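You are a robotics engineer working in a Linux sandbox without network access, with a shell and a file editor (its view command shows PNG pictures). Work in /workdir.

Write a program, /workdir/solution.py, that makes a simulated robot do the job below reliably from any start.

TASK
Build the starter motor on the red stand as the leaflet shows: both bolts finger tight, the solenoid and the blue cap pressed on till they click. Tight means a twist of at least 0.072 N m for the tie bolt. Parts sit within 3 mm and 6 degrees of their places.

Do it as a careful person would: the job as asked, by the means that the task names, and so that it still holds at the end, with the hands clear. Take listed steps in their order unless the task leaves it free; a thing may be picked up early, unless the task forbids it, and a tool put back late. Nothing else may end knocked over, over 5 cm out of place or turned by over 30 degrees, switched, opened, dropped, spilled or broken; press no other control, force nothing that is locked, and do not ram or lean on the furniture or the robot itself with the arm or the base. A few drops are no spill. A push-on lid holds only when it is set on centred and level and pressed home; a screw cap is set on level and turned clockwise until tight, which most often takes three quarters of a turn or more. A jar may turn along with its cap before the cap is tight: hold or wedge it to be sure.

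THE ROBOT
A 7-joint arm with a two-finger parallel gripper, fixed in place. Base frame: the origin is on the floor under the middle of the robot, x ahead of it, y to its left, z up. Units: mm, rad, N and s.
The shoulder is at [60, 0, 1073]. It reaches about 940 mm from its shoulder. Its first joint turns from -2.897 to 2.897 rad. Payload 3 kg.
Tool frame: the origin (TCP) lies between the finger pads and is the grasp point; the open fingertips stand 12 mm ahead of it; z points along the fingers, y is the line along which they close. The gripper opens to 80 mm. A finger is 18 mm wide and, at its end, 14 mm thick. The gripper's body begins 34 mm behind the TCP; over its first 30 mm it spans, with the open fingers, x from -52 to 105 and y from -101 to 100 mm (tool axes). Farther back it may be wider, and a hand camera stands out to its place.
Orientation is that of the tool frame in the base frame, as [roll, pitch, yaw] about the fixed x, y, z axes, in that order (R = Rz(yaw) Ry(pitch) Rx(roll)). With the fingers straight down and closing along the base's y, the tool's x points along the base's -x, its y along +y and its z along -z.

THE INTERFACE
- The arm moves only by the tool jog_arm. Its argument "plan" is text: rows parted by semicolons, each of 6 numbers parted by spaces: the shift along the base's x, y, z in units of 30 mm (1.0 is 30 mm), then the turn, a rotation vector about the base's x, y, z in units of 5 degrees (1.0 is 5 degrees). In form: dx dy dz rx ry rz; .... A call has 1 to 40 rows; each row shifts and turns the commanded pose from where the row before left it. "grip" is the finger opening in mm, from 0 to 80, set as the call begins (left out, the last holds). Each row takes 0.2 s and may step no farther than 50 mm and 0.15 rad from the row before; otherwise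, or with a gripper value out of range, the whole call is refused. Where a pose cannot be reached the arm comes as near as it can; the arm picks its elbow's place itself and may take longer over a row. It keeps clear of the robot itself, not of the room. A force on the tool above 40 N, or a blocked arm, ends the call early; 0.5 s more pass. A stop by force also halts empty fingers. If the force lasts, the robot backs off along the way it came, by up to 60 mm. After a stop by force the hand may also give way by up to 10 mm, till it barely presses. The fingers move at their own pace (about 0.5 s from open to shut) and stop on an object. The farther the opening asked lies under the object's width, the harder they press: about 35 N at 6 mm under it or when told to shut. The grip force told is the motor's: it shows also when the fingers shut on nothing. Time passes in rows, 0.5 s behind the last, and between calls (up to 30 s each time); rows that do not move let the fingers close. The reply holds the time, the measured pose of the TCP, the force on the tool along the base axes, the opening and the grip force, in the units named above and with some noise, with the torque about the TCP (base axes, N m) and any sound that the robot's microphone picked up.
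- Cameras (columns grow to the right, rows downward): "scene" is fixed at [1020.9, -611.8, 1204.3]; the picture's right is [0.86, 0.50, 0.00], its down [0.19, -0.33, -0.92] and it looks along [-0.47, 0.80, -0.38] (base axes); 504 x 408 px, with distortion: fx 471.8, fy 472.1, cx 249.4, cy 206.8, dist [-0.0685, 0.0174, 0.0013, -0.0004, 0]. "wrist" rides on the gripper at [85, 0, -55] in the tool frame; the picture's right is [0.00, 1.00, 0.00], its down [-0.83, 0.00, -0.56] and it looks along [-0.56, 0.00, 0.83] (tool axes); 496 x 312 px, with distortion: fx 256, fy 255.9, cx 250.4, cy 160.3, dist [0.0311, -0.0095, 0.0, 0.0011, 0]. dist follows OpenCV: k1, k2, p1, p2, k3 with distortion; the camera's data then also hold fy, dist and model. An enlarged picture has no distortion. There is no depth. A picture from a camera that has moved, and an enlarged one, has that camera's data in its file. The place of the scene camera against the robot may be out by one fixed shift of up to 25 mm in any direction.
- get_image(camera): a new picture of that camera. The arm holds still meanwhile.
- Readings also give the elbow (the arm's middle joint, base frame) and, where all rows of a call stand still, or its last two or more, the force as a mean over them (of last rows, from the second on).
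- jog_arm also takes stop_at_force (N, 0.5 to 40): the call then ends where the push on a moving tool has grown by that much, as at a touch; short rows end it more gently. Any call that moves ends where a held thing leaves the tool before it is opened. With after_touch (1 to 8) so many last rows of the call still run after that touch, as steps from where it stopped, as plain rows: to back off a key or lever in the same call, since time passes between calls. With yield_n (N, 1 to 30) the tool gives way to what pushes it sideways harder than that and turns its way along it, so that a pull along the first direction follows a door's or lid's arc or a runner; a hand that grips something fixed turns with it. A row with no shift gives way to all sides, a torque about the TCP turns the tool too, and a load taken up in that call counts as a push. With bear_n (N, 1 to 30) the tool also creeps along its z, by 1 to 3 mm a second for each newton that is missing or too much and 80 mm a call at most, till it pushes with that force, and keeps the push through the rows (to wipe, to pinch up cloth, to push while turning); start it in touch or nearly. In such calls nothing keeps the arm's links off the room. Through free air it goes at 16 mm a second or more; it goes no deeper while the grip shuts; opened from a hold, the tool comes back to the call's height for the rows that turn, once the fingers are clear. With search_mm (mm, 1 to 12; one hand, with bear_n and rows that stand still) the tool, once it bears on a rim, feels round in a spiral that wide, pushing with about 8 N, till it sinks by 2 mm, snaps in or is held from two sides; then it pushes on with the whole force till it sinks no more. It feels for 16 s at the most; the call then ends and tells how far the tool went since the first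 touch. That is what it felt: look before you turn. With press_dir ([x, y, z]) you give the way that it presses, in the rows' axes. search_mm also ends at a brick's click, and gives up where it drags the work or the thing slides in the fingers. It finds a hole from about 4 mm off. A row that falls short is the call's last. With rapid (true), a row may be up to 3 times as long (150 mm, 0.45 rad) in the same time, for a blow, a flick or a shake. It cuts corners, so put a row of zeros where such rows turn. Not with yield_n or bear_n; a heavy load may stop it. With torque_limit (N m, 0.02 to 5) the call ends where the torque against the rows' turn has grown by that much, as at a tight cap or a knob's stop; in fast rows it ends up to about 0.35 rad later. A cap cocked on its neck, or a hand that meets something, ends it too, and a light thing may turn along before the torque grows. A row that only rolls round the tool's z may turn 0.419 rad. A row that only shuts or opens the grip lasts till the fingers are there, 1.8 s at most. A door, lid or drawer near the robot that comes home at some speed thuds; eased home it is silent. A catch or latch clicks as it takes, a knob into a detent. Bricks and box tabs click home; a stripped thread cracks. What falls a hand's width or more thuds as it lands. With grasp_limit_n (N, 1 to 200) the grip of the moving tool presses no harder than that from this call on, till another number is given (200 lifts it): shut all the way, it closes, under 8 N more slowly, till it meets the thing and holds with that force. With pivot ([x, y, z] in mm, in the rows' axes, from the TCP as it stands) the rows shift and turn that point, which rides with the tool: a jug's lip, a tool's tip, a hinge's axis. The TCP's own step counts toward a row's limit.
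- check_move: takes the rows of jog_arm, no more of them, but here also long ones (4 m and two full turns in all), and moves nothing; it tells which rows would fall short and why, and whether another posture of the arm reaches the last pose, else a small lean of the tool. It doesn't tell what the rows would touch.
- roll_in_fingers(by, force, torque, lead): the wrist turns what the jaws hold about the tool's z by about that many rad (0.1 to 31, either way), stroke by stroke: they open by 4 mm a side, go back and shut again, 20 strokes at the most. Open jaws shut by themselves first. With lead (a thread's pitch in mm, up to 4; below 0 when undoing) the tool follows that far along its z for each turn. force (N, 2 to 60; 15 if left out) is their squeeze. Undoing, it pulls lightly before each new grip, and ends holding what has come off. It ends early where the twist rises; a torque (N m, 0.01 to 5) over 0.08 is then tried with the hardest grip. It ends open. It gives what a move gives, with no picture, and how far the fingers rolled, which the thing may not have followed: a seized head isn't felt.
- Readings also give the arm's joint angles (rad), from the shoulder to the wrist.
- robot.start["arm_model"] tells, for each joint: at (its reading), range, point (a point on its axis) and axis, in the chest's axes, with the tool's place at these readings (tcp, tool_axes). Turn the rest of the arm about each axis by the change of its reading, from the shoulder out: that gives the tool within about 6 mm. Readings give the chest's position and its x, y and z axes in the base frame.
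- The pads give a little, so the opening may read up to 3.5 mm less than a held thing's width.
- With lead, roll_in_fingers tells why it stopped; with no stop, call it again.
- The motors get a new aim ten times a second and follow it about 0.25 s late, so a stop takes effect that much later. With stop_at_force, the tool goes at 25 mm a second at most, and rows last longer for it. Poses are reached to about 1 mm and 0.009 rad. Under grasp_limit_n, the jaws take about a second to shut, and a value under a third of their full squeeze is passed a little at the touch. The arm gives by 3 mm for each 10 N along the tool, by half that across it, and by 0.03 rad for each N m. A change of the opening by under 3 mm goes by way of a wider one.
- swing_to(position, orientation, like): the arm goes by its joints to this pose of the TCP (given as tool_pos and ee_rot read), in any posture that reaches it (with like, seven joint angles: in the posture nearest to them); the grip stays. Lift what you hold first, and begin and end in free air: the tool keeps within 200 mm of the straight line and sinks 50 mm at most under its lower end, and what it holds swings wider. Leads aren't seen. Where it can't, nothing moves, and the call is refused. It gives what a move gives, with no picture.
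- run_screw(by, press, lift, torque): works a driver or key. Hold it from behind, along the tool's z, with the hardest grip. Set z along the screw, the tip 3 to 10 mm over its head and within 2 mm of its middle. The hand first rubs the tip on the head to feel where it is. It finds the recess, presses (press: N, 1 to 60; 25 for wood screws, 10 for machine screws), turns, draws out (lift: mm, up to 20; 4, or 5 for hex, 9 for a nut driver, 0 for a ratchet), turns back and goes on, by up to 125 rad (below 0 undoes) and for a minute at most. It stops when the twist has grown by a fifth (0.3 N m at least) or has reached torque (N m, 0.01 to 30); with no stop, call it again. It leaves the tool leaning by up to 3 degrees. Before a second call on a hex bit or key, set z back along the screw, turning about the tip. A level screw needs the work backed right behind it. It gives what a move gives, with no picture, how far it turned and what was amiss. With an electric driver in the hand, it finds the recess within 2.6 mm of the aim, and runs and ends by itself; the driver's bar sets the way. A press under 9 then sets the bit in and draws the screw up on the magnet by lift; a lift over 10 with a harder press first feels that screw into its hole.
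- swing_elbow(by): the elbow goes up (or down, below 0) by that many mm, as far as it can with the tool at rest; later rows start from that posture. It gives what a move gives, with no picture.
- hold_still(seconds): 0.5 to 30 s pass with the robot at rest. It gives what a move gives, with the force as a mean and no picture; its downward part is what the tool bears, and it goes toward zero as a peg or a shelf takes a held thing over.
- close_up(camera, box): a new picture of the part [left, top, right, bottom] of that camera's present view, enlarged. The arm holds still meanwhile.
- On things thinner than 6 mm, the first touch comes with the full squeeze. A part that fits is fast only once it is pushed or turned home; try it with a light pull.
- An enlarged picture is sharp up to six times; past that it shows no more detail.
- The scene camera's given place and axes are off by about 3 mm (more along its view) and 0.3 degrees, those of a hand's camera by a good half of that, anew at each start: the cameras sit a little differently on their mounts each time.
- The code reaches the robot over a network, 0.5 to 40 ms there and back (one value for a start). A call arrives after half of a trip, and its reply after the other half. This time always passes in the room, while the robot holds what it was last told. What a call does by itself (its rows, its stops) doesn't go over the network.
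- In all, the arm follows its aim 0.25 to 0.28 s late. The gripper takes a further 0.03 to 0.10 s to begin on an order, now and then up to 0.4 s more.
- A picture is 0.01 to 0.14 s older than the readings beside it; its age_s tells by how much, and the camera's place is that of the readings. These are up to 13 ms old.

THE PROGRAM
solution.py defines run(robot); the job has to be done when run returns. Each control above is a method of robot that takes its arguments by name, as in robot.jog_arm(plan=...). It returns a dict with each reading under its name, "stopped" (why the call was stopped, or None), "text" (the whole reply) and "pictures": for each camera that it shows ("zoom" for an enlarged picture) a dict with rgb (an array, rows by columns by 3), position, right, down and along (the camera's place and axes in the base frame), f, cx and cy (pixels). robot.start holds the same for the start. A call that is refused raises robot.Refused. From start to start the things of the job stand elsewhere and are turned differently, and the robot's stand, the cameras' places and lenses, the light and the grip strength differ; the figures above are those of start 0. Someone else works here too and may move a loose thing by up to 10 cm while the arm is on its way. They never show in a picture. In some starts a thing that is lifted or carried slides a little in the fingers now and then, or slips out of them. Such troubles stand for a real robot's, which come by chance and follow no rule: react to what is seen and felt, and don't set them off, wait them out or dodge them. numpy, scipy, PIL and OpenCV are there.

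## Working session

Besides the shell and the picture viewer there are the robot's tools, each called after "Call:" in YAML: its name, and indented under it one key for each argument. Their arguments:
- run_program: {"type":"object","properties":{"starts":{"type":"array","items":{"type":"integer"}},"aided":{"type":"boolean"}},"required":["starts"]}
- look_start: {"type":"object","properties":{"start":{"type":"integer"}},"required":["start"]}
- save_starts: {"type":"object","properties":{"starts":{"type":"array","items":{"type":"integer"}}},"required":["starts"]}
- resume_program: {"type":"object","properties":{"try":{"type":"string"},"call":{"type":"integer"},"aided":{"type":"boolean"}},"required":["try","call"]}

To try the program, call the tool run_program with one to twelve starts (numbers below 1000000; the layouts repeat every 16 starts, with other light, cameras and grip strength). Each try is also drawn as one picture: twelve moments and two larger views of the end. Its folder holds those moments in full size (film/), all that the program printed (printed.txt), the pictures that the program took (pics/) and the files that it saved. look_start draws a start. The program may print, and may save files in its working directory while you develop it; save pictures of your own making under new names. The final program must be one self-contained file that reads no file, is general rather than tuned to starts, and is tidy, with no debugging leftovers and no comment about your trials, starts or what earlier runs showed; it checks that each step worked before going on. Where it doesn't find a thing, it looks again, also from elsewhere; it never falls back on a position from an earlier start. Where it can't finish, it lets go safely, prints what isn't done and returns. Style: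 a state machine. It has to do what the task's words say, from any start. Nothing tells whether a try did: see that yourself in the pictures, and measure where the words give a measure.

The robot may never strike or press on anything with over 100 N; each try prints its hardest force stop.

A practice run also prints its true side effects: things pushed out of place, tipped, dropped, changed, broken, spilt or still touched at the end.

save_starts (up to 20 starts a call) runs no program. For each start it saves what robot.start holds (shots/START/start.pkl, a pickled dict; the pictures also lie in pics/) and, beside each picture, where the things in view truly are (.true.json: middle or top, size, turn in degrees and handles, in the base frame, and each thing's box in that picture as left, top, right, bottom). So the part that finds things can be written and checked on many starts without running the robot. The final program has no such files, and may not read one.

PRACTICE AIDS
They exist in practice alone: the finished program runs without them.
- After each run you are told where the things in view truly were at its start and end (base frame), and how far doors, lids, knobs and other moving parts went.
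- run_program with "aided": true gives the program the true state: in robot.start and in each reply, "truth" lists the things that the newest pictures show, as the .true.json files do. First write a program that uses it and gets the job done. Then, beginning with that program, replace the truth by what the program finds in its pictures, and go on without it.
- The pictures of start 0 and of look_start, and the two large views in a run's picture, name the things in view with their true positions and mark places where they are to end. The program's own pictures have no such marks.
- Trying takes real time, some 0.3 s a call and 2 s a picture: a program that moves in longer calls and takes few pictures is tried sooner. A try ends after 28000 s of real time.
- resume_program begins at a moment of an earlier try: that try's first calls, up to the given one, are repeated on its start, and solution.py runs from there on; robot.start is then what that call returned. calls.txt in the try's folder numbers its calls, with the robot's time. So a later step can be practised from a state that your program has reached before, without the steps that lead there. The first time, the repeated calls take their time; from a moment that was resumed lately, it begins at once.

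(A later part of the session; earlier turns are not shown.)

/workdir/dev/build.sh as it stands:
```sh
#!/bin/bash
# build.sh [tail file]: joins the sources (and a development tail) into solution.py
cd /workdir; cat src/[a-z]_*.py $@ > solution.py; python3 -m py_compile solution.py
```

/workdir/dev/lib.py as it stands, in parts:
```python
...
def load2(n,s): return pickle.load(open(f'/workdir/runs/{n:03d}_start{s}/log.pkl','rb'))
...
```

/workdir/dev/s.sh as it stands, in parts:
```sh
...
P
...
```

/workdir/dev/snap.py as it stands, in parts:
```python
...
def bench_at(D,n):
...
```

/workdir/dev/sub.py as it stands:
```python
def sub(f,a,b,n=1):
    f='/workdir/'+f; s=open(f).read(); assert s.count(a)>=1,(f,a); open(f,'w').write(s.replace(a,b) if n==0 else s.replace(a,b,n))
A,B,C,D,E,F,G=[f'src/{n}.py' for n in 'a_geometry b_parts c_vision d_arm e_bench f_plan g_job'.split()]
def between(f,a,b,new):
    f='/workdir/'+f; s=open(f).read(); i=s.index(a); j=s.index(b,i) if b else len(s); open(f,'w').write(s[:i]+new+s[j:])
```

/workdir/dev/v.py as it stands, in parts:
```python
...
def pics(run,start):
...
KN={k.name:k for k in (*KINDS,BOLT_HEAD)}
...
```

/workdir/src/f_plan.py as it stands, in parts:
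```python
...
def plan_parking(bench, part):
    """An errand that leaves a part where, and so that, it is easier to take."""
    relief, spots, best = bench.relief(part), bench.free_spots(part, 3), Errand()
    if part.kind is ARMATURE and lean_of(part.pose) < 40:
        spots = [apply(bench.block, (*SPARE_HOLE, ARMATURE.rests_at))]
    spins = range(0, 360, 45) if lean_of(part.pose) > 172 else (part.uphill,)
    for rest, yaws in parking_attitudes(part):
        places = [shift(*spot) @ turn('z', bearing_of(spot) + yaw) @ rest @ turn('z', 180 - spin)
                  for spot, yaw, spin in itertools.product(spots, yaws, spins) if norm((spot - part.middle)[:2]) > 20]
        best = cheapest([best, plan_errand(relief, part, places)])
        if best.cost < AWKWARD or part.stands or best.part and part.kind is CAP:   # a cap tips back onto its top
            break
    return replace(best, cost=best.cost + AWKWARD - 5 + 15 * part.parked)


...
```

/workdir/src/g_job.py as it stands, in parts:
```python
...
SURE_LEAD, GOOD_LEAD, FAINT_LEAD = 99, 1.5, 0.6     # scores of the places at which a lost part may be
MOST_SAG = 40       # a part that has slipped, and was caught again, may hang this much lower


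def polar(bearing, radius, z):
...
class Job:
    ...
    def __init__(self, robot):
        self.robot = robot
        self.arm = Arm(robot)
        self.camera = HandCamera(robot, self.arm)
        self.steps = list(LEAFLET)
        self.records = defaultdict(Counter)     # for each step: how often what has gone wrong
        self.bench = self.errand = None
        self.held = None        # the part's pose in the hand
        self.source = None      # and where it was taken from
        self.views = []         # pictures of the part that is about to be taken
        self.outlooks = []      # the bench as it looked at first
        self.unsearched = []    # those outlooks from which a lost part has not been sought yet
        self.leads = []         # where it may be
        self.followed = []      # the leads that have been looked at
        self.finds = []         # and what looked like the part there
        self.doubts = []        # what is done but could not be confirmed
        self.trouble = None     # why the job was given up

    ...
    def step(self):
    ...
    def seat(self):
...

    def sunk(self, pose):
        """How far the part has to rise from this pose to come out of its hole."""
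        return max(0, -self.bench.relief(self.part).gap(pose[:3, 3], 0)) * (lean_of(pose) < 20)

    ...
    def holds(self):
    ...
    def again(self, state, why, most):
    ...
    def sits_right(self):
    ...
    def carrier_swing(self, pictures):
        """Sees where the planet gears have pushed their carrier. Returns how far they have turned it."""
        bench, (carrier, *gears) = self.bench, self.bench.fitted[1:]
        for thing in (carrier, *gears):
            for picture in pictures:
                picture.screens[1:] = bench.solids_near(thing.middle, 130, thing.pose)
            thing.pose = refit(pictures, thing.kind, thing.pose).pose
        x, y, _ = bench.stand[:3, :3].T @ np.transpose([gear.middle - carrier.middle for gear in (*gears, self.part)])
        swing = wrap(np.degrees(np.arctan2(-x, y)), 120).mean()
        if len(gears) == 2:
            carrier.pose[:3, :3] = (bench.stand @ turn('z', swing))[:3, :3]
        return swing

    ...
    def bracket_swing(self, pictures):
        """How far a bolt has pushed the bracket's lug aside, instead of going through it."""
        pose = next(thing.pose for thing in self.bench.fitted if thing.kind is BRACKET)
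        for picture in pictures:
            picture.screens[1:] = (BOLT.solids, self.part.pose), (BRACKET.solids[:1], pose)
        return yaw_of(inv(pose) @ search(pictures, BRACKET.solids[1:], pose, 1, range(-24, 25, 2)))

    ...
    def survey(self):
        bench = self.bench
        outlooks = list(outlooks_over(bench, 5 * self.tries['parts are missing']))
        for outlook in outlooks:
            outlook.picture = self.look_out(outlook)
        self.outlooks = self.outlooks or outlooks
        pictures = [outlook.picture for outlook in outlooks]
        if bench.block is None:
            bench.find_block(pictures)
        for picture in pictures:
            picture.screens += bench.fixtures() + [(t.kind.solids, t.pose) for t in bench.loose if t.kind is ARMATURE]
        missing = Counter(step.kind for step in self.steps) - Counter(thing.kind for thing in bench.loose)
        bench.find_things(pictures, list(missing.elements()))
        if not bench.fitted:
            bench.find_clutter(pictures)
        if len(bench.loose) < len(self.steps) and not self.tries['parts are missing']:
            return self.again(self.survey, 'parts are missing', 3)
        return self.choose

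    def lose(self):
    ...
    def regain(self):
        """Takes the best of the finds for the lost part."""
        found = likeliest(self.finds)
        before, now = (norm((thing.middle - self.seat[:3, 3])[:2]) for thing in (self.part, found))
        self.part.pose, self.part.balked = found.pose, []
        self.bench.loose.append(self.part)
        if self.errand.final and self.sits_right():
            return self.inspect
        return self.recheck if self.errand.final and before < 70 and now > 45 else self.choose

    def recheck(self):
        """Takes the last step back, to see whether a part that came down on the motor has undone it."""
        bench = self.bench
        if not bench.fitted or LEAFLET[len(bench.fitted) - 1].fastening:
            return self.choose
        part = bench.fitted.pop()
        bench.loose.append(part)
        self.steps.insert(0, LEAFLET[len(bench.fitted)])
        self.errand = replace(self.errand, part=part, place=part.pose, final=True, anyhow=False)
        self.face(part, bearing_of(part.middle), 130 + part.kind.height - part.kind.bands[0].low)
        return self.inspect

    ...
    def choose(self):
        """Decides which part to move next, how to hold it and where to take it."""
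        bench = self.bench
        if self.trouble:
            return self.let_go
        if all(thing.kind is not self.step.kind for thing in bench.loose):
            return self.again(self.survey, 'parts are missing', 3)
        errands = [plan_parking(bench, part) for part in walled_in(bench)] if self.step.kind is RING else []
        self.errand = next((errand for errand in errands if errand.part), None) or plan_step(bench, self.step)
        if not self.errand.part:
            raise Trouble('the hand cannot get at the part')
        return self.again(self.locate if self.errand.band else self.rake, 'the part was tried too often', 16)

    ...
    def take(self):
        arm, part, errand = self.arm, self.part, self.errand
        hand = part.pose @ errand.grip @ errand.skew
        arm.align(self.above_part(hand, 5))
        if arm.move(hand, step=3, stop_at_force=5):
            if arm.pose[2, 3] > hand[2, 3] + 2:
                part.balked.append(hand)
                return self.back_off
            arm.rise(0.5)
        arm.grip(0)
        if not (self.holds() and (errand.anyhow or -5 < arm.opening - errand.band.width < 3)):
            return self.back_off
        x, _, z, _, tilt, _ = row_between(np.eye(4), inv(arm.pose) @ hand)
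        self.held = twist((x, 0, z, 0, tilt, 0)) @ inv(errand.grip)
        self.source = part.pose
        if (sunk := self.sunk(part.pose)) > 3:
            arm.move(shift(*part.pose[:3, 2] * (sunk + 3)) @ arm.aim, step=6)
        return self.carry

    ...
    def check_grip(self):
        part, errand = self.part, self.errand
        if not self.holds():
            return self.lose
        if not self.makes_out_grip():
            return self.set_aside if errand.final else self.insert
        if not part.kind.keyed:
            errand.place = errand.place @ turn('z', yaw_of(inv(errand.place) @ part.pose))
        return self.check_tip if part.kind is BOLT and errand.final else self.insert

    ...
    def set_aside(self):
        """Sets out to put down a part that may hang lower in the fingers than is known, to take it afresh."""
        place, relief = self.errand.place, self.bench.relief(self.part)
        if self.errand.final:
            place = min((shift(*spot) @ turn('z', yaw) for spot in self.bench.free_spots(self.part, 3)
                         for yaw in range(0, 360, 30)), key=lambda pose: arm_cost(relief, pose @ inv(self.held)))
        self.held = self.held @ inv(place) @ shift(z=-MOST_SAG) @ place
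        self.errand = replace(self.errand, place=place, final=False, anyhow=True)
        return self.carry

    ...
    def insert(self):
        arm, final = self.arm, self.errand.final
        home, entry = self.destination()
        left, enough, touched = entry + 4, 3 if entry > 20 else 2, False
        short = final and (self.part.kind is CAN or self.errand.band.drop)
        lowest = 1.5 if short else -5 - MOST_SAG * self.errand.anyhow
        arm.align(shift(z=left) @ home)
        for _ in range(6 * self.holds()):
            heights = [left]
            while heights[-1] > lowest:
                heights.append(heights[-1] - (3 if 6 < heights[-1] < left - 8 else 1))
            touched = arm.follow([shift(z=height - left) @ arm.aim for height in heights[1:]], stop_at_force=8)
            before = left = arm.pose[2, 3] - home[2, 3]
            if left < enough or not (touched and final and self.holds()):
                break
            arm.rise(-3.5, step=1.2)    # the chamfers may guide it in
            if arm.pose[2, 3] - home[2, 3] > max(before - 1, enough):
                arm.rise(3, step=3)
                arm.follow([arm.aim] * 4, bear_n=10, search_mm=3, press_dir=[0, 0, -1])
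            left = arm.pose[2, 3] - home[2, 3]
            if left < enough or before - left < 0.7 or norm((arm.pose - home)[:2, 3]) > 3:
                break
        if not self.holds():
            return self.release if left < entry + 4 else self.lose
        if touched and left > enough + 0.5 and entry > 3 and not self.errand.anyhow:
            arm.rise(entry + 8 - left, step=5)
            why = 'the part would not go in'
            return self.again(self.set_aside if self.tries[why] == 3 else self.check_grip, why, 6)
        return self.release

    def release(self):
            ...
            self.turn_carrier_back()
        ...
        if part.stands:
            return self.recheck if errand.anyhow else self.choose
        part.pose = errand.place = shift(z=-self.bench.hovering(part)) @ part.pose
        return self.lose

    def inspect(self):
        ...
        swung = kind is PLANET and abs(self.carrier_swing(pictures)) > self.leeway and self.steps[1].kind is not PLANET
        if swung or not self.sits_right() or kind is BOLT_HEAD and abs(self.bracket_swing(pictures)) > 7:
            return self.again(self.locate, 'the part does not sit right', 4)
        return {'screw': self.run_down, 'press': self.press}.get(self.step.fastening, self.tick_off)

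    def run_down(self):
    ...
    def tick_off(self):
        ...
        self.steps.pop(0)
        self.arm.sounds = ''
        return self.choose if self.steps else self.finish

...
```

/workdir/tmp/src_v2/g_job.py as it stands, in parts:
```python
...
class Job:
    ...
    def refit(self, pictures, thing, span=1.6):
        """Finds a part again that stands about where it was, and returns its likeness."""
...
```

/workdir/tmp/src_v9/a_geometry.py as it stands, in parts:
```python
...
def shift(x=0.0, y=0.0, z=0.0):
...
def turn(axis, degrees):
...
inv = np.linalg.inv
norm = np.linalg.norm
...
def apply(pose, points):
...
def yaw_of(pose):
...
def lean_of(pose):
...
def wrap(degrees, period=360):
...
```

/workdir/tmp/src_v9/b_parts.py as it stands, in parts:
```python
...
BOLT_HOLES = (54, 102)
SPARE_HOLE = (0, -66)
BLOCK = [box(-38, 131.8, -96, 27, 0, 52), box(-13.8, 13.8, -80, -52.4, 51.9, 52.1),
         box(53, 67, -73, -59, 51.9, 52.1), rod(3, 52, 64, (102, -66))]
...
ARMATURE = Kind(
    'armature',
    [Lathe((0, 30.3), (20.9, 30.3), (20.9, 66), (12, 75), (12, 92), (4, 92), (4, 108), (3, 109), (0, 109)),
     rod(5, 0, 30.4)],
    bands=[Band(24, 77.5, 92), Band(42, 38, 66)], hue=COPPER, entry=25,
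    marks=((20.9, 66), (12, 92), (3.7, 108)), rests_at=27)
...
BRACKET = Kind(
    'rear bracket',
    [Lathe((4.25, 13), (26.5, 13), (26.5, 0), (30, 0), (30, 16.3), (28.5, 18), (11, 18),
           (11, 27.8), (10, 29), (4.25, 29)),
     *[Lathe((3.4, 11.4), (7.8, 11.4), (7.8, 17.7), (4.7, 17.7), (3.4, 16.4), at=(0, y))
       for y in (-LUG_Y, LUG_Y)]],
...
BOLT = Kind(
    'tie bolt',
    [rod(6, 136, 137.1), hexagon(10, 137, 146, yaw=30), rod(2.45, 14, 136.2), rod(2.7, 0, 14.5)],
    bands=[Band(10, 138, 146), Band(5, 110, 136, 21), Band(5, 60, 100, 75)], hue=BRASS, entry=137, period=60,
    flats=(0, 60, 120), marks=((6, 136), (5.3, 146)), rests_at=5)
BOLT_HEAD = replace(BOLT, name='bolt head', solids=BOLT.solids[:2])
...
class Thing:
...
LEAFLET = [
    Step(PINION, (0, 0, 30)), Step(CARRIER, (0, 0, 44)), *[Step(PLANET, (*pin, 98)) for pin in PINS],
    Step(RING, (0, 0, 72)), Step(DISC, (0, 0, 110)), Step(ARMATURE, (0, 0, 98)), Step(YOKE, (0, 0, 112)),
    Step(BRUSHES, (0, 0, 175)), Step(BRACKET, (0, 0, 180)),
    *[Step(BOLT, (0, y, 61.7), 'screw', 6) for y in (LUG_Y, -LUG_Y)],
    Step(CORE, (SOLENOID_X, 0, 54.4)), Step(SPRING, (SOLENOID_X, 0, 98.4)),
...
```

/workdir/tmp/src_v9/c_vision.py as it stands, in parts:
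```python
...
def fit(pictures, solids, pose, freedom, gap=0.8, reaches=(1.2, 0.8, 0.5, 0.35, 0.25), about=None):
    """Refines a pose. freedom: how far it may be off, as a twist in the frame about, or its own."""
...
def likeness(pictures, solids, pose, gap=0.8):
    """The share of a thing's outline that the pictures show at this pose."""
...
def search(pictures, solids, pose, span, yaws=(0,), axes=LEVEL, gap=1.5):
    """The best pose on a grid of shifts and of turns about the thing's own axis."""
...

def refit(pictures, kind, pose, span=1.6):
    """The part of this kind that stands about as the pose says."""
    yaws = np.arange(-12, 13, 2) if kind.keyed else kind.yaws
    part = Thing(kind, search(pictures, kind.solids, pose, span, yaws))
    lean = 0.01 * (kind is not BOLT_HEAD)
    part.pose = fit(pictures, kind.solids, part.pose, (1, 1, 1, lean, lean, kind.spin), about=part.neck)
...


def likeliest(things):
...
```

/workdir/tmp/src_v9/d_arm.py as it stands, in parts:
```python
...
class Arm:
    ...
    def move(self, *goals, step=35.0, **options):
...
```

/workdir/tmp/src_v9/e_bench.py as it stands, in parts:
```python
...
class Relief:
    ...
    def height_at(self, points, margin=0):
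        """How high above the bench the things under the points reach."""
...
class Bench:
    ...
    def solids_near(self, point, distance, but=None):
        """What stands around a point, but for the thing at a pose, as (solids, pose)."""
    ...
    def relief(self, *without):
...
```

View /workdir/tmp/m.png

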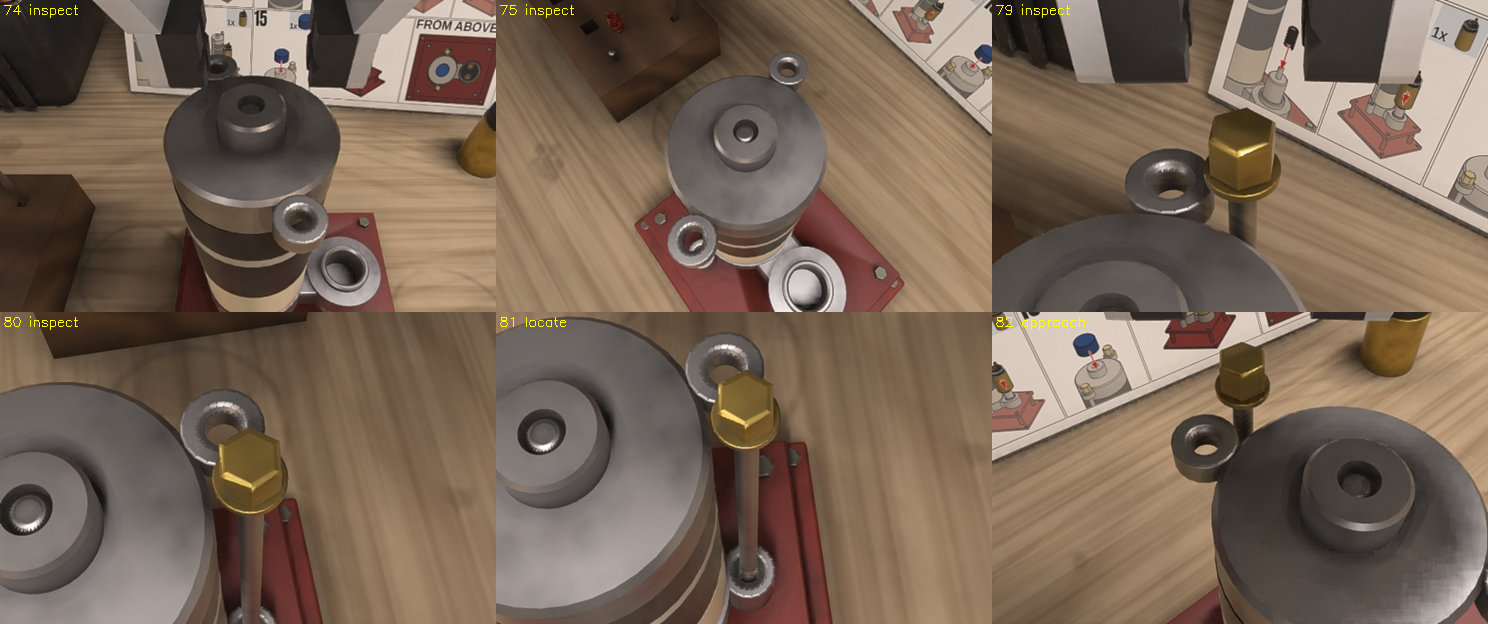

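```bash
cd /workdir/dev; cat > r3.py <<'E'
"""keyed parts at inspect: narrow against full yaw search"""
from v import *
from snap import bench_at
import re,time
def full(pictures, kind, pose, span=1.6):
    part = Thing(kind, search(pictures, kind.solids, pose, span, kind.yaws))
    part.pose = fit(pictures, kind.solids, part.pose, (1, 1, 1, .01, .01, kind.spin), about=part.neck)
    part.score = likeness(pictures, kind.solids, part.pose)
    return part
n=0
for run in map(int,sys.argv[1:]):
  for f in sorted(glob.glob(f'/workdir/runs/{run:03d}_start*/log.txt')):
    st=int(re.search(r'start(\d+)',f)[1]); D,P=pics(run,st); i=0; out=''
    while i<len(P)-1:
        p=P[i]
        if p.d['state']=='inspect':
            for name,T in p.d['fits']:
                k=KN[name]
                if not k.keyed: continue
                b,e,_=bench_at(D,p.d['n']-2); step=next(s for s in LEAFLET if s.kind is k)
                own=next(t for t in b.things if t.kind is k)
                for q in P[i:i+2]: q.screens[1:]=b.solids_near(own.middle,130,own.pose)
                t0=time.time(); r=full(P[i:i+2],k,own.pose); dt=time.time()-t0
                y0,y1=(wrap(yaw_of(inv(b.stand)@x),k.period) for x in (T,r.pose)); n+=1
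                if abs(y0-y1)>0.7: out+=f' | {name} #{i} {y0:.1f} ({likeness(P[i:i+2],k.solids,T):.2f}) -> {y1:.1f} ({r.score:.2f}) {dt:.1f}s'
            i+=1
        i+=1
    print(run,st,n,out,flush=True)
E
(python3 r3.py 42 40 > ../tmp/a.txt 2>&1 &  python3 r3.py 43 41 > ../tmp/b.txt 2>&1; wait); cat ../tmp/a.txt ../tmp/b.txt | grep "|\|Error"; tail -qn1 ../tmp/a.txt ../tmp/b.txt
```

```text
42 158 7  | planet carrier #33 1.4 (0.59) -> 0.5 (0.60) 1.5s | solenoid can #105 -0.5 (0.68) -> 0.3 (0.68) 5.5s
42 159 15  | planet carrier #25 -2.0 (0.64) -> -1.2 (0.62) 1.6s
42 160 22  | planet carrier #53 1.5 (0.62) -> 0.5 (0.66) 1.3s | solenoid can #128 0.7 (0.70) -> -0.0 (0.69) 6.0s
42 161 29  | planet carrier #30 1.0 (0.59) -> 1.9 (0.62) 1.6s
42 162 36  | planet carrier #30 -0.6 (0.60) -> -1.7 (0.63) 1.5s
42 163 43  | planet carrier #20 -1.1 (0.64) -> -2.1 (0.65) 1.5s | planet carrier #36 2.9 (0.56) -> 2.0 (0.56) 1.4s | planet carrier #41 -1.8 (0.56) -> -3.4 (0.59) 1.4s
42 165 57  | planet carrier #40 -0.2 (0.64) -> 2.0 (0.66) 1.4s
42 166 64  | planet carrier #30 -1.0 (0.60) -> -2.4 (0.59) 1.5s
40 140 72  | planet carrier #25 1.2 (0.61) -> -0.8 (0.60) 1.6s | planet carrier #35 4.4 (0.65) -> 1.8 (0.66) 1.6s
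40 141 80  | planet carrier #25 1.9 (0.60) -> 3.9 (0.62) 1.3s | planet carrier #31 0.1 (0.57) -> -1.2 (0.58) 1.3s | brush ring #67 3.9 (0.63) -> 3.2 (0.61) 1.7s
40 142 87  | planet carrier #36 -0.7 (0.62) -> 0.2 (0.63) 1.4s | planet carrier #44 0.7 (0.57) -> -0.5 (0.61) 1.5s
40 143 94  | planet carrier #36 2.0 (0.65) -> 1.1 (0.62) 1.6s | solenoid can #108 0.7 (0.70) -> 1.4 (0.69) 5.9s
40 144 102  | planet carrier #25 -0.5 (0.63) -> -1.5 (0.64) 1.4s | planet carrier #30 0.2 (0.59) -> -0.6 (0.62) 1.3s
40 145 109  | planet carrier #41 -1.7 (0.61) -> -0.3 (0.62) 1.4s
40 146 116  | planet carrier #42 -0.5 (0.60) -> -2.9 (0.62) 1.5s
40 147 123  | planet carrier #30 0.6 (0.63) -> -0.3 (0.64) 1.6s
40 148 130  | planet carrier #43 2.9 (0.61) -> 1.6 (0.62) 1.4s | planet carrier #48 -0.3 (0.62) -> -2.7 (0.63) 1.4s
43 168 7  | planet carrier #25 0.9 (0.59) -> -0.1 (0.58) 1.5s | planet carrier #30 -0.0 (0.62) -> -1.4 (0.61) 1.6s
43 169 15  | planet carrier #30 1.4 (0.61) -> 0.6 (0.66) 1.4s
43 170 22  | planet carrier #30 1.4 (0.58) -> -0.2 (0.64) 1.5s
43 171 30  | planet carrier #25 -1.4 (0.59) -> 0.2 (0.61) 1.5s
43 172 37  | planet carrier #30 1.4 (0.57) -> 2.3 (0.58) 1.7s
43 173 44  | planet carrier #37 -2.5 (0.62) -> -1.2 (0.63) 1.4s
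43 174 53  | planet carrier #44 -0.5 (0.61) -> 0.3 (0.63) 1.5s | rear bracket #74 -0.2 (0.51) -> 22.0 (0.72) 3.7s | rear bracket #332 -12.2 (0.50) -> 22.8 (0.72) 3.9s | brush ring #340 12.0 (0.46) -> 20.8 (0.72) 1.8s
43 175 60  | planet carrier #25 2.0 (0.63) -> 0.6 (0.63) 1.6s
43 176 68  | planet carrier #31 0.1 (0.60) -> 1.7 (0.60) 1.3s | planet carrier #55 3.7 (0.61) -> 2.4 (0.64) 1.5s
43 177 76  | planet carrier #25 -1.9 (0.56) -> 0.1 (0.56) 1.5s | planet carrier #30 4.2 (0.59) -> -19.4 (0.53) 1.5s | planet carrier #35 2.5 (0.62) -> 4.1 (0.60) 1.5s
41 140 83  | planet carrier #30 1.4 (0.61) -> -0.1 (0.64) 1.6s
41 150 98  | planet carrier #25 0.7 (0.63) -> -2.3 (0.63) 1.4s | planet carrier #30 1.2 (0.65) -> -1.5 (0.66) 1.4s
41 151 105  | planet carrier #25 1.2 (0.62) -> -1.8 (0.62) 1.6s | planet carrier #30 0.7 (0.65) -> -1.4 (0.64) 1.8s | brush ring #55 -1.6 (0.66) -> -0.5 (0.68) 1.7s
41 153 120  | planet carrier #25 0.7 (0.61) -> -0.4 (0.60) 1.5s | planet carrier #30 -1.4 (0.59) -> -2.4 (0.63) 1.5s
41 154 127  | planet carrier #39 3.0 (0.56) -> 2.2 (0.57) 1.5s | planet carrier #44 -1.2 (0.55) -> -0.2 (0.57) 1.5s
41 155 134  | planet carrier #25 -2.0 (0.59) -> -2.9 (0.57) 1.3s
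41 156 142  | planet carrier #25 -1.2 (0.59) -> 0.2 (0.60) 1.3s | solenoid can #104 -12.6 (0.75) -> -15.2 (0.78) 4.3s
40 149 137 
41 157 149 
```

```bash
cd /workdir/dev; ./w.sh 43 174 1481 1500 | cut -c1-150; ./w.sh 43 174 345 362 | cut -c1-150;  python3 v.py 43 174 69 73 336 337 340 341 -r
```

```text
INSPECT rear bracket call=1481
see [332, 333] 0.50 stand[0.6 0.0 179.7 -0.1 -0.0 -12.1]
AGAIN the part does not sit right
LOCATE rear bracket call=1484
see [334] 0.73 stand[0.3 -0.1 179.7 -0.0 0.0 23.4]
see [334] 0.74 stand[0.4 -0.1 179.7 -0.0 -0.1 22.6]
rear bracket cost 3.4 tilt 0 lean 0>0 partlean 0>0 w22 z31 open 36.0 skew 0,0
see [335] 0.74 stand[0.4 0.0 179.9 -0.2 -0.1 22.4]
CHECK_GRIP rear bracket call=1496
see [336] 0.20 stand[-1.1 -0.2 218.5 -0.0 -0.2 3.0] grip[0.6 1.0 -1.4 0.0 0.0 -2.9]
see [336] 0.67 stand[-0.4 -5.0 216.1 -11.5 -0.1 0.1] grip[-0.8 0.3 1.6 -0.1 11.5 -0.0]
see [336] 0.63 stand[-0.3 -4.1 216.2 -10.0 -0.1 0.2] grip[-0.9 0.2 1.4 -0.0 10.0 -0.2]
see [336] 0.42 stand[-0.1 -4.7 212.4 -15.3 -0.2 0.2] grip[-3.1 0.1 5.8 0.0 15.3 -0.1]
see [336] 0.31 stand[-0.1 27.8 215.7 47.7 1.9 -1.8] grip[-4.2 0.0 11.7 -3.1 -47.6 4.2]
see [336] 0.67 stand[-0.4 -5.0 216.1 -11.5 -0.1 0.1] grip[-0.8 0.3 1.6 -0.1 11.5 -0.0]
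CHECK_GRIP brush ring call=349
see [68] 0.61 stand[-1.0 -0.6 198.1 -0.0 0.0 90.2] grip[-0.3 0.4 -0.9 0.0 0.0 -0.1]
see [68] 0.61 stand[-1.0 -0.6 198.1 -0.0 0.0 90.2] grip[-0.3 0.4 -0.9 0.0 0.0 -0.1]
#353 21 F8 p=[630.4, 85.3, 938.0] F=[-1.0, -0.5, 0.2] w=47.2 row 21: TOUCH
INSPECT brush ring call=355
see [69, 70] 0.70 stand[0.1 0.1 175.0 0.2 -0.0 90.0]
LOCATE rear bracket call=359
see [71] 0.78 stand[243.5 -104.7 -0.0 -0.0 -0.0 -75.2]
rear bracket cost 4.2 tilt 0 lean 0>0 partlean 0>0 w22 z31 open 36.0 skew 0,0
```

View /workdir/tmp/m.png

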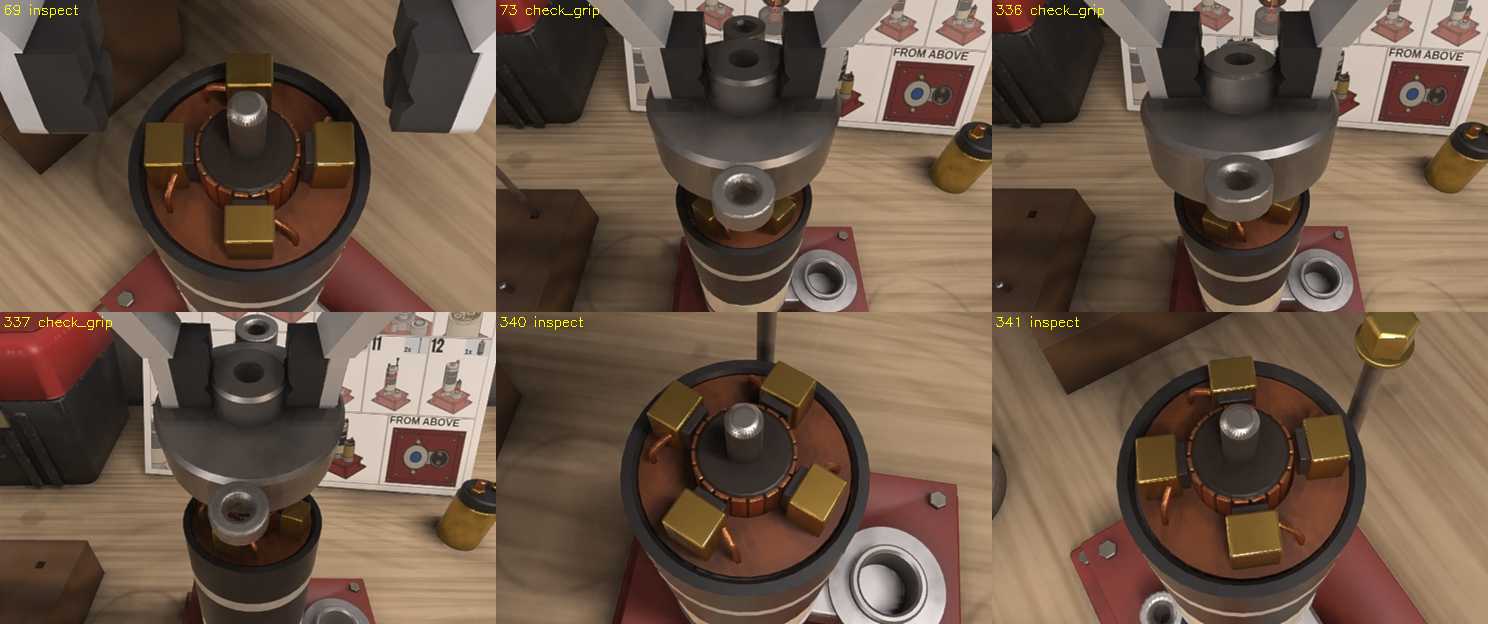

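```bash
cd /workdir/dev; cat > r4.py <<'E'
"""spiral searches: kind, how far above home, and what came of it"""
from v import *
from snap import bench_at
import re
rows=defaultdict(list)
for run in map(int,sys.argv[1:]):
  for f in sorted(glob.glob(f'/workdir/runs/{run:03d}_start*/log.txt')):
    st=int(re.search(r'start(\d+)',f)[1]); L=open(f).read().split('\n'); D=None
    for i,l in enumerate(L):
        if 'search_mm' not in l: continue
        try:
            D=D or load2(run,st); n=int(re.search(r'#(\d+)',l)[1]); b,e,held=bench_at(D,n-1)
        except Exception as x: continue
        z=lambda l: float(re.search(r'p=\[.*?, .*?, (.*?)\]',l)[1]); w=lambda l: re.search(r'w=(\S+)',l)[1]
        home=(e.place@inv(held))[2,3]+e.band.drop
        nxt=next(x for x in L[i+1:] if 'AGAIN' in x or x.startswith(('TICK','RUN_D','PRESS','END')) or 'search_mm' in x)
        rows[e.part.kind.name].append(f"{run}/{st}#{n} {z(L[i-1])-home:.1f}>{z(l)-home:.1f} w{w(L[i-4]) if 'w=' in L[i-4] else ''}/{w(L[i-1])}/{w(l)} "+('again' if 'search_mm' in nxt else nxt.strip()[15:30] if 'AGAIN' in nxt else 'OK'))
for k,v in rows.items():
    print(k)
    for x in v: print('   ',x)
E
python3 r4.py 34 35 36 37 38 39 40 41 42 43
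```

```text
armature
    36/110#280 2.6>2.6 w23.3/23.3/23.3 would not go in
    36/110#290 2.4>2.2 w23.3/23.3/23.3 OK
    36/111#350 2.1>1.7 w23.7/23.7/23.5 OK
    36/117#284 2.8>1.7 w23.6/23.6/23.6 OK
    37/122#281 22.6>21.1 w23.5/23.5/23.5 again
    37/122#285 21.2>20.0 w23.5/23.2/23.5 again
    37/122#289 19.8>18.9 w23.5/23.6/23.4 would not go in
    37/122#299 21.2>20.9 w23.4/23.4/23.4 would not go in
    37/122#309 22.0>21.0 w23.4/23.4/23.4 would not go in
    37/122#319 22.3>21.4 w23.4/23.4/23.4 again
    37/122#323 21.5>20.9 w23.4/23.4/23.4 would not go in
    37/127#269 22.2>22.0 w23.5/23.5/23.4 would not go in
    37/127#278 21.9>21.6 w23.4/23.4/23.4 would not go in
    37/127#288 21.6>21.7 w23.4/23.4/23.4 would not go in
    37/127#298 21.6>21.6 w23.4/23.4/23.4 would not go in
    40/149#305 24.4>-0.0 w23.4/23.4/23.5 OK
    42/158#283 24.7>24.3 w23.3/23.3/23.3 would not go in
    43/176#378 19.3>18.5 w7.5/7.5/7.5 would not go in
return spring
    36/113#546 4.3>-7.6 w10.7/10.7/10.6 OK
    36/118#537 9.0>-2.5 w9.8/9.8/9.8 OK
planet gear
    36/117#145 8.6>-1.7 w16.7/16.7/16.7 OK
    37/120#160 9.3>0.7 w16.3/16.3/16.3 OK
    39/134#156 9.1>0.2 w16.9/16.9/16.9 OK
    40/140#197 10.3>0.3 w16.6/16.6/16.5 does not sit ri
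    42/166#159 10.1>-0.7 w16.8/16.8/16.2 OK
    43/170#202 9.3>-0.3 w16.1/16.1/16.1 OK
    43/175#185 10.5>1.0 w16.3/16.3/16.3 OK
    43/177#181 8.9>-0.2 w16.3/16.3/16.3 does not sit ri
solenoid can
    36/117#592 12.4>1.1 w43.0/43.0/43.0 does not sit ri
    39/137#594 5.6>-0.6 w43.5/43.5/43.5 OK
    41/156#560 47.3>0.5 w40.7/40.7/39.4 does not sit ri
pinion drive
    37/125#103 26.8>0.4 w23.5/23.5/23.0 OK
solenoid core
    37/127#562 22.1>-0.6 w21.1/21.1/21.1 OK
blue cap
    39/134#653 5.8>-4.4 w25.5/25.5/25.5 OK
brush ring
    39/135#362 3.0>2.6 w47.0/47.0/46.7 would not go in
    39/136#304 17.1>1.3 w46.7/46.7/46.7 OK
tie bolt
    39/138#428 129.3>128.4 w9.2/9.2/9.2 would not go in
    43/171#445 130.3>128.2 w9.0/9.0/9.3 again
    43/171#449 128.2>127.9 w9.3/9.3/9.3 would not go in
rear bracket
    43/174#378 3.1>2.3 w21.6/21.2/19.8 OK
    43/174#1505 14.2>9.1 w21.6/21.5/21.5 would not go in
    43/174#1512 20.9>17.7 w21.5/21.5/21.5 would not go in
    43/174#1522 20.1>10.1 w21.5/21.5/21.5 would not go in
    43/174#1529 23.2>14.3 w21.5/21.5/21.1 would not go in
    43/174#1581 18.7>10.8 w21.6/21.6/21.6 would not go in
    43/174#1588 21.4>11.7 w21.6/21.6/21.2 would not go in
    43/174#1597 21.0>12.4 w21.2/21.2/21.1 would not go in
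```

```bash
cd /workdir/dev; python3 - <<'E'
from sub import *
sub(C,'''def refit(pictures, kind, pose, span=1.6):
    """The part of this kind that stands about as the pose says."""
    yaws = np.arange(-12, 13, 2) if kind.keyed else kind.yaws
    part = Thing(kind, search(pictures, kind.solids, pose, span, yaws))
''','''def refit(pictures, kind, pose, span=1.6, yaws=()):
    """The part of this kind that stands about where the pose says, turned by one of the yaws, or else anyhow."""
    part = Thing(kind, search(pictures, kind.solids, pose, span, yaws or kind.yaws))
''')
sub(G,"thing.pose = refit(pictures, thing.kind, thing.pose).pose","thing.pose = refit(pictures, thing.kind, thing.pose, yaws=range(-12, 13, 2)).pose")
sub(F,'''        spots = [apply(bench.block, (*SPARE_HOLE, ARMATURE.rests_at))]
''','''        spots = [apply(bench.block, (*SPARE_HOLE, ARMATURE.rests_at))]
    if part.kind is BOLT and part.stands:
        holes = apply(bench.block, [(x, 0, BOLT.rests_at) for x in BOLT_HOLES])
        spots = holes[relief.height_at(holes, 2) < BLOCK[0].top + 5]
''')
sub(G,'''MOST_SAG = 40       # a part that has slipped, and was caught again, may hang this much lower
''','''MOST_SAG = 40       # a part that has slipped, and was caught again, may hang this much lower
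LOWEST_RIM = 4      # a part that catches on a rim stops at least this far above its place
''')
sub(G,'''        self.doubts = []  ''','''        self.upset = False      # whether the part that was fitted last may have been moved since
        self.doubts = []  ''')
between(G,"        found = likeliest(self.finds)\n","    def recheck",'''        fell_on_motor = self.errand.final and self.way_to_seat(self.part) < 70
        self.part.pose, self.part.balked = likeliest(self.finds).pose, []
        self.bench.loose.append(self.part)
        if self.errand.final and self.sits_right():
            return self.inspect
        self.upset = self.upset or fell_on_motor
        return self.choose

''')
sub(G,'''    def sunk(self, pose):''','''    def way_to_seat(self, thing):
        return norm((thing.middle - self.seat[:3, 3])[:2])

    def sunk(self, pose):''')
sub(G,'''        """Takes the last step back, to see whether a part that came down on the motor has undone it."""
        bench = self.bench
''','''        """Takes the last step back, to see whether a mishap with the next part has undone it."""
        bench, self.upset = self.bench, False
''')
sub(G,'''        if all(thing.kind is not self.step.kind for thing in bench.loose):
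            return self.again(self.survey, 'parts are missing', 3)
''','''        parts = [thing for thing in bench.loose if thing.kind is self.step.kind]
        if not parts:
            return self.again(self.survey, 'parts are missing', 3)
        if self.upset and min(map(self.way_to_seat, parts)) > 45:
            return self.recheck
''')
sub(G,'''        self.source = part.pose
''','''        self.source = part.pose
        if part.kind is BOLT and part.stands and self.way_to_seat(part) < 10:     # its thread may have caught
            arm.move(part.pose @ shift(z=1.5) @ turn('z', 60) @ inv(part.pose) @ arm.aim)
''')
sub(G,'''        self.errand = replace(self.errand, place=place, final=False, anyhow=True)
''','''        self.errand, self.upset = replace(self.errand, place=place, final=False, anyhow=True), True
''')
sub(G,'''            return self.recheck if errand.anyhow else self.choose
''','''            return self.choose
''')
sub(G,"return self.check_tip if part.kind is BOLT and errand.final else self.insert","return self.check_tip if part.kind is BOLT and lean_of(errand.place) < 8 else self.insert")
sub(G,'''        left, enough, touched = entry + 4, 3 if entry > 20 else 2, False
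''','''        left, touched, engages = entry + 4, False, entry > 3 and not self.errand.anyhow
''')
sub(G,"if left < enough or not (touched and final and self.holds()):","if left < (3 if entry > 20 else 2) or not (touched and engages and self.holds()):")
sub(G,"max(before - 1, enough)","max(before - 1, LOWEST_RIM)")
sub(G,"if left < enough or before","if left < LOWEST_RIM or before")
sub(G,"if touched and left > enough + 0.5 and entry > 3 and not self.errand.anyhow:","if touched and engages and left > LOWEST_RIM:")
sub(G,'''bracket_swing(pictures)) > 7:
''','''bracket_swing(pictures)) > 7:
            if kind in (BRACKET, BOLT_HEAD):    # it is parked, as the part under it may have turned too
                self.errand.final, self.upset = False, True
''')
sub(G,'''        self.arm.sounds = ''
''','''        self.arm.sounds, self.upset = '', False
''')
E
sed -n '/def regain/,/def choose/p' ../src/g_job.py; cat resume.py; python3 resume.py 43 174 405
```

```text
    def regain(self):
        """Takes the best of the finds for the lost part."""
        fell_on_motor = self.errand.final and self.way_to_seat(self.part) < 70
        self.part.pose, self.part.balked = likeliest(self.finds).pose, []
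        self.bench.loose.append(self.part)
        if self.errand.final and self.sits_right():
            return self.inspect
        self.upset = self.upset or fell_on_motor
        return self.choose

    def recheck(self):
        """Takes the last step back, to see whether a mishap with the next part has undone it."""
        bench, self.upset = self.bench, False
        if not bench.fitted or LEAFLET[len(bench.fitted) - 1].fastening:
            return self.choose
        part = bench.fitted.pop()
        bench.loose.append(part)
        self.steps.insert(0, LEAFLET[len(bench.fitted)])
        self.errand = replace(self.errand, part=part, place=part.pose, final=True, anyhow=False)
        self.face(part, bearing_of(part.middle), 130 + part.kind.height - part.kind.bands[0].low)
        return self.inspect

    # ------------------------------------------------------------------------ states: taking a part

    def choose(self):
"""resume.py RUN START CALL [state] [stopstate stepsleft]: builds solution.py that goes on from that snapshot"""
import sys,pickle,zlib,base64,subprocess,glob
run,start,call=map(int,sys.argv[1:4]); st=sys.argv[4] if len(sys.argv)>4 and sys.argv[4]!='-' else None
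D=pickle.load(open(glob.glob(f'/workdir/runs/{run:03d}_start{start}*/log.pkl')[0],'rb')); d=D['snaps'][call]; d['outlooks']=D['outlooks']
subprocess.run('/workdir/dev/build.sh dev/t_log.py',shell=True)
s=open('/workdir/solution.py').read()
s=s.replace('RESUME = None',f'RESUME = ({call},{base64.b64encode(zlib.compress(pickle.dumps(d)))!r},{st!r})')
if len(sys.argv)>5: s=s.replace('STOP_AT = None',f'STOP_AT = ({sys.argv[5]!r},{sys.argv[6]})')
open('/workdir/solution.py','w').write(s); print(d['state'],d['steps'])
inspect 6
```

```bash
cd /workdir/dev; python3 - <<'E'
from sub import *
sub(G,'''        if swung or not self.sits_right() or kind is BOLT_HEAD and abs(self.bracket_swing(pictures)) > 7:
            if kind in (BRACKET, BOLT_HEAD):    # it is parked, as the part under it may have turned too
''','''        missed_lug = kind is BOLT_HEAD and abs(self.bracket_swing(pictures)) > 7
        if swung or missed_lug or not self.sits_right():
            if missed_lug or kind is BRACKET:   # it is parked, since the part under it may have turned
''')
sub(G,"range(-24, 25, 2)))","range(-40, 41, 2)))")
E
python3 resume.py 43 174 405 - choose 4
```

```text
inspect 6
```

Call:
resume_program:
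  try: "043_start174"
  call: 405

```text
start 174: the program ran to its end; ended at 1871 s after 252 calls; force stops 0; side effects: none; picture: runs/044_start174/film.png
truly, at the start (base frame, mm): pinion drive middle [503.0, 213.0, 770.0], turned -41.0 degrees; planet carrier middle [514.0, 117.0, 772.0], turned -121.0 degrees; planet gear middle [564.0, 206.0, 746.0], turned 60.0 degrees; planet gear middle [536.0, 277.0, 746.0], turned 28.0 degrees; ring gear middle [467.0, -317.0, 762.0], turned 143.0 degrees; bearing disc middle [427.0, -224.0, 746.0], turned -119.0 degrees; rewound armature middle [694.0, 370.0, 822.0], turned -90.0 degrees; field yoke middle [681.0, -175.0, 774.0], turned 47.0 degrees; brush ring middle [769.0, 52.0, 748.0], turned -48.0 degrees; rear bracket middle [525.0, -158.0, 754.0], turned -165.0 degrees; solenoid core middle [468.0, -10.0, 768.0], turned 11.0 degrees; return spring middle [647.0, 290.0, 802.0], turned -111.0 degrees; tie bolt middle [696.0, 314.0, 818.0], turned -90.0 degrees; tie bolt middle [696.0, 266.0, 818.0], turned -90.0 degrees; solenoid can middle [775.0, -145.0, 781.0], turned 10.0 degrees; dust cap middle [710.0, -344.0, 747.0], turned 59.0 degrees
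truly, at the end (base frame, mm): ring gear middle [630.0, 85.0, 834.0], turned -126.0 degrees; rewound armature middle [630.0, 85.0, 893.0], turned -26.0 degrees; field yoke middle [630.0, 85.0, 886.0], turned 77.0 degrees; rear bracket middle [630.0, 85.0, 934.0], turned -90.0 degrees; solenoid core middle [468.0, -10.0, 768.0], turned 11.0 degrees; return spring middle [647.0, 290.0, 802.0], turned -111.0 degrees; tie bolt middle [593.0, 85.0, 875.0], turned -87.0 degrees; tie bolt middle [667.0, 85.0, 875.0], turned -65.0 degrees; solenoid can middle [775.0, -145.0, 781.0], turned 10.0 degrees; dust cap middle [710.0, -344.0, 747.0], turned 59.0 degrees; leaflet middle [953.0, 16.0, 873.0], turned -96.0 degrees
truly, parts that move: tool box lid turns from 0 (shut) to 105 (open) degrees: -0 at the start, -0 to -0 on the way, -0 at the end
Stopped at the solenoid core: None.
Not done: solenoid core, return spring, solenoid can, blue cap
```

```bash
cd /workdir; ls runs | tail -1; dev/s.sh 44 | cut -c1-200
```

```text
044_start174
== 044_start174
  INSPECT tie bolt @407 : the part does not sit right 
  APPROACH tie bolt @413 : tie bolt cost 29.3 tilt 0 lean 0>0 partlean 0>0 w10 z150 open 24.0 skew 0,0 PARK 
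  INSPECT rear bracket @437 : the part does not sit right 
  APPROACH rear bracket @442 : rear bracket cost 28.6 tilt 0 lean 0>0 partlean 0>0 w22 z31 open 36.0 skew 0,0 PARK 
  LOSE rear bracket @449 : the part was lost 
  TAKE rear bracket @463 : #469  8  p=[629.9, 85.2, 980.0]  w=0.0 stopped in row 8: the held thing left the tool; RESET 
  LOSE rear bracket @469 : the part was lost 
   : END left=4 call=657 cpu=179 real=619 
```

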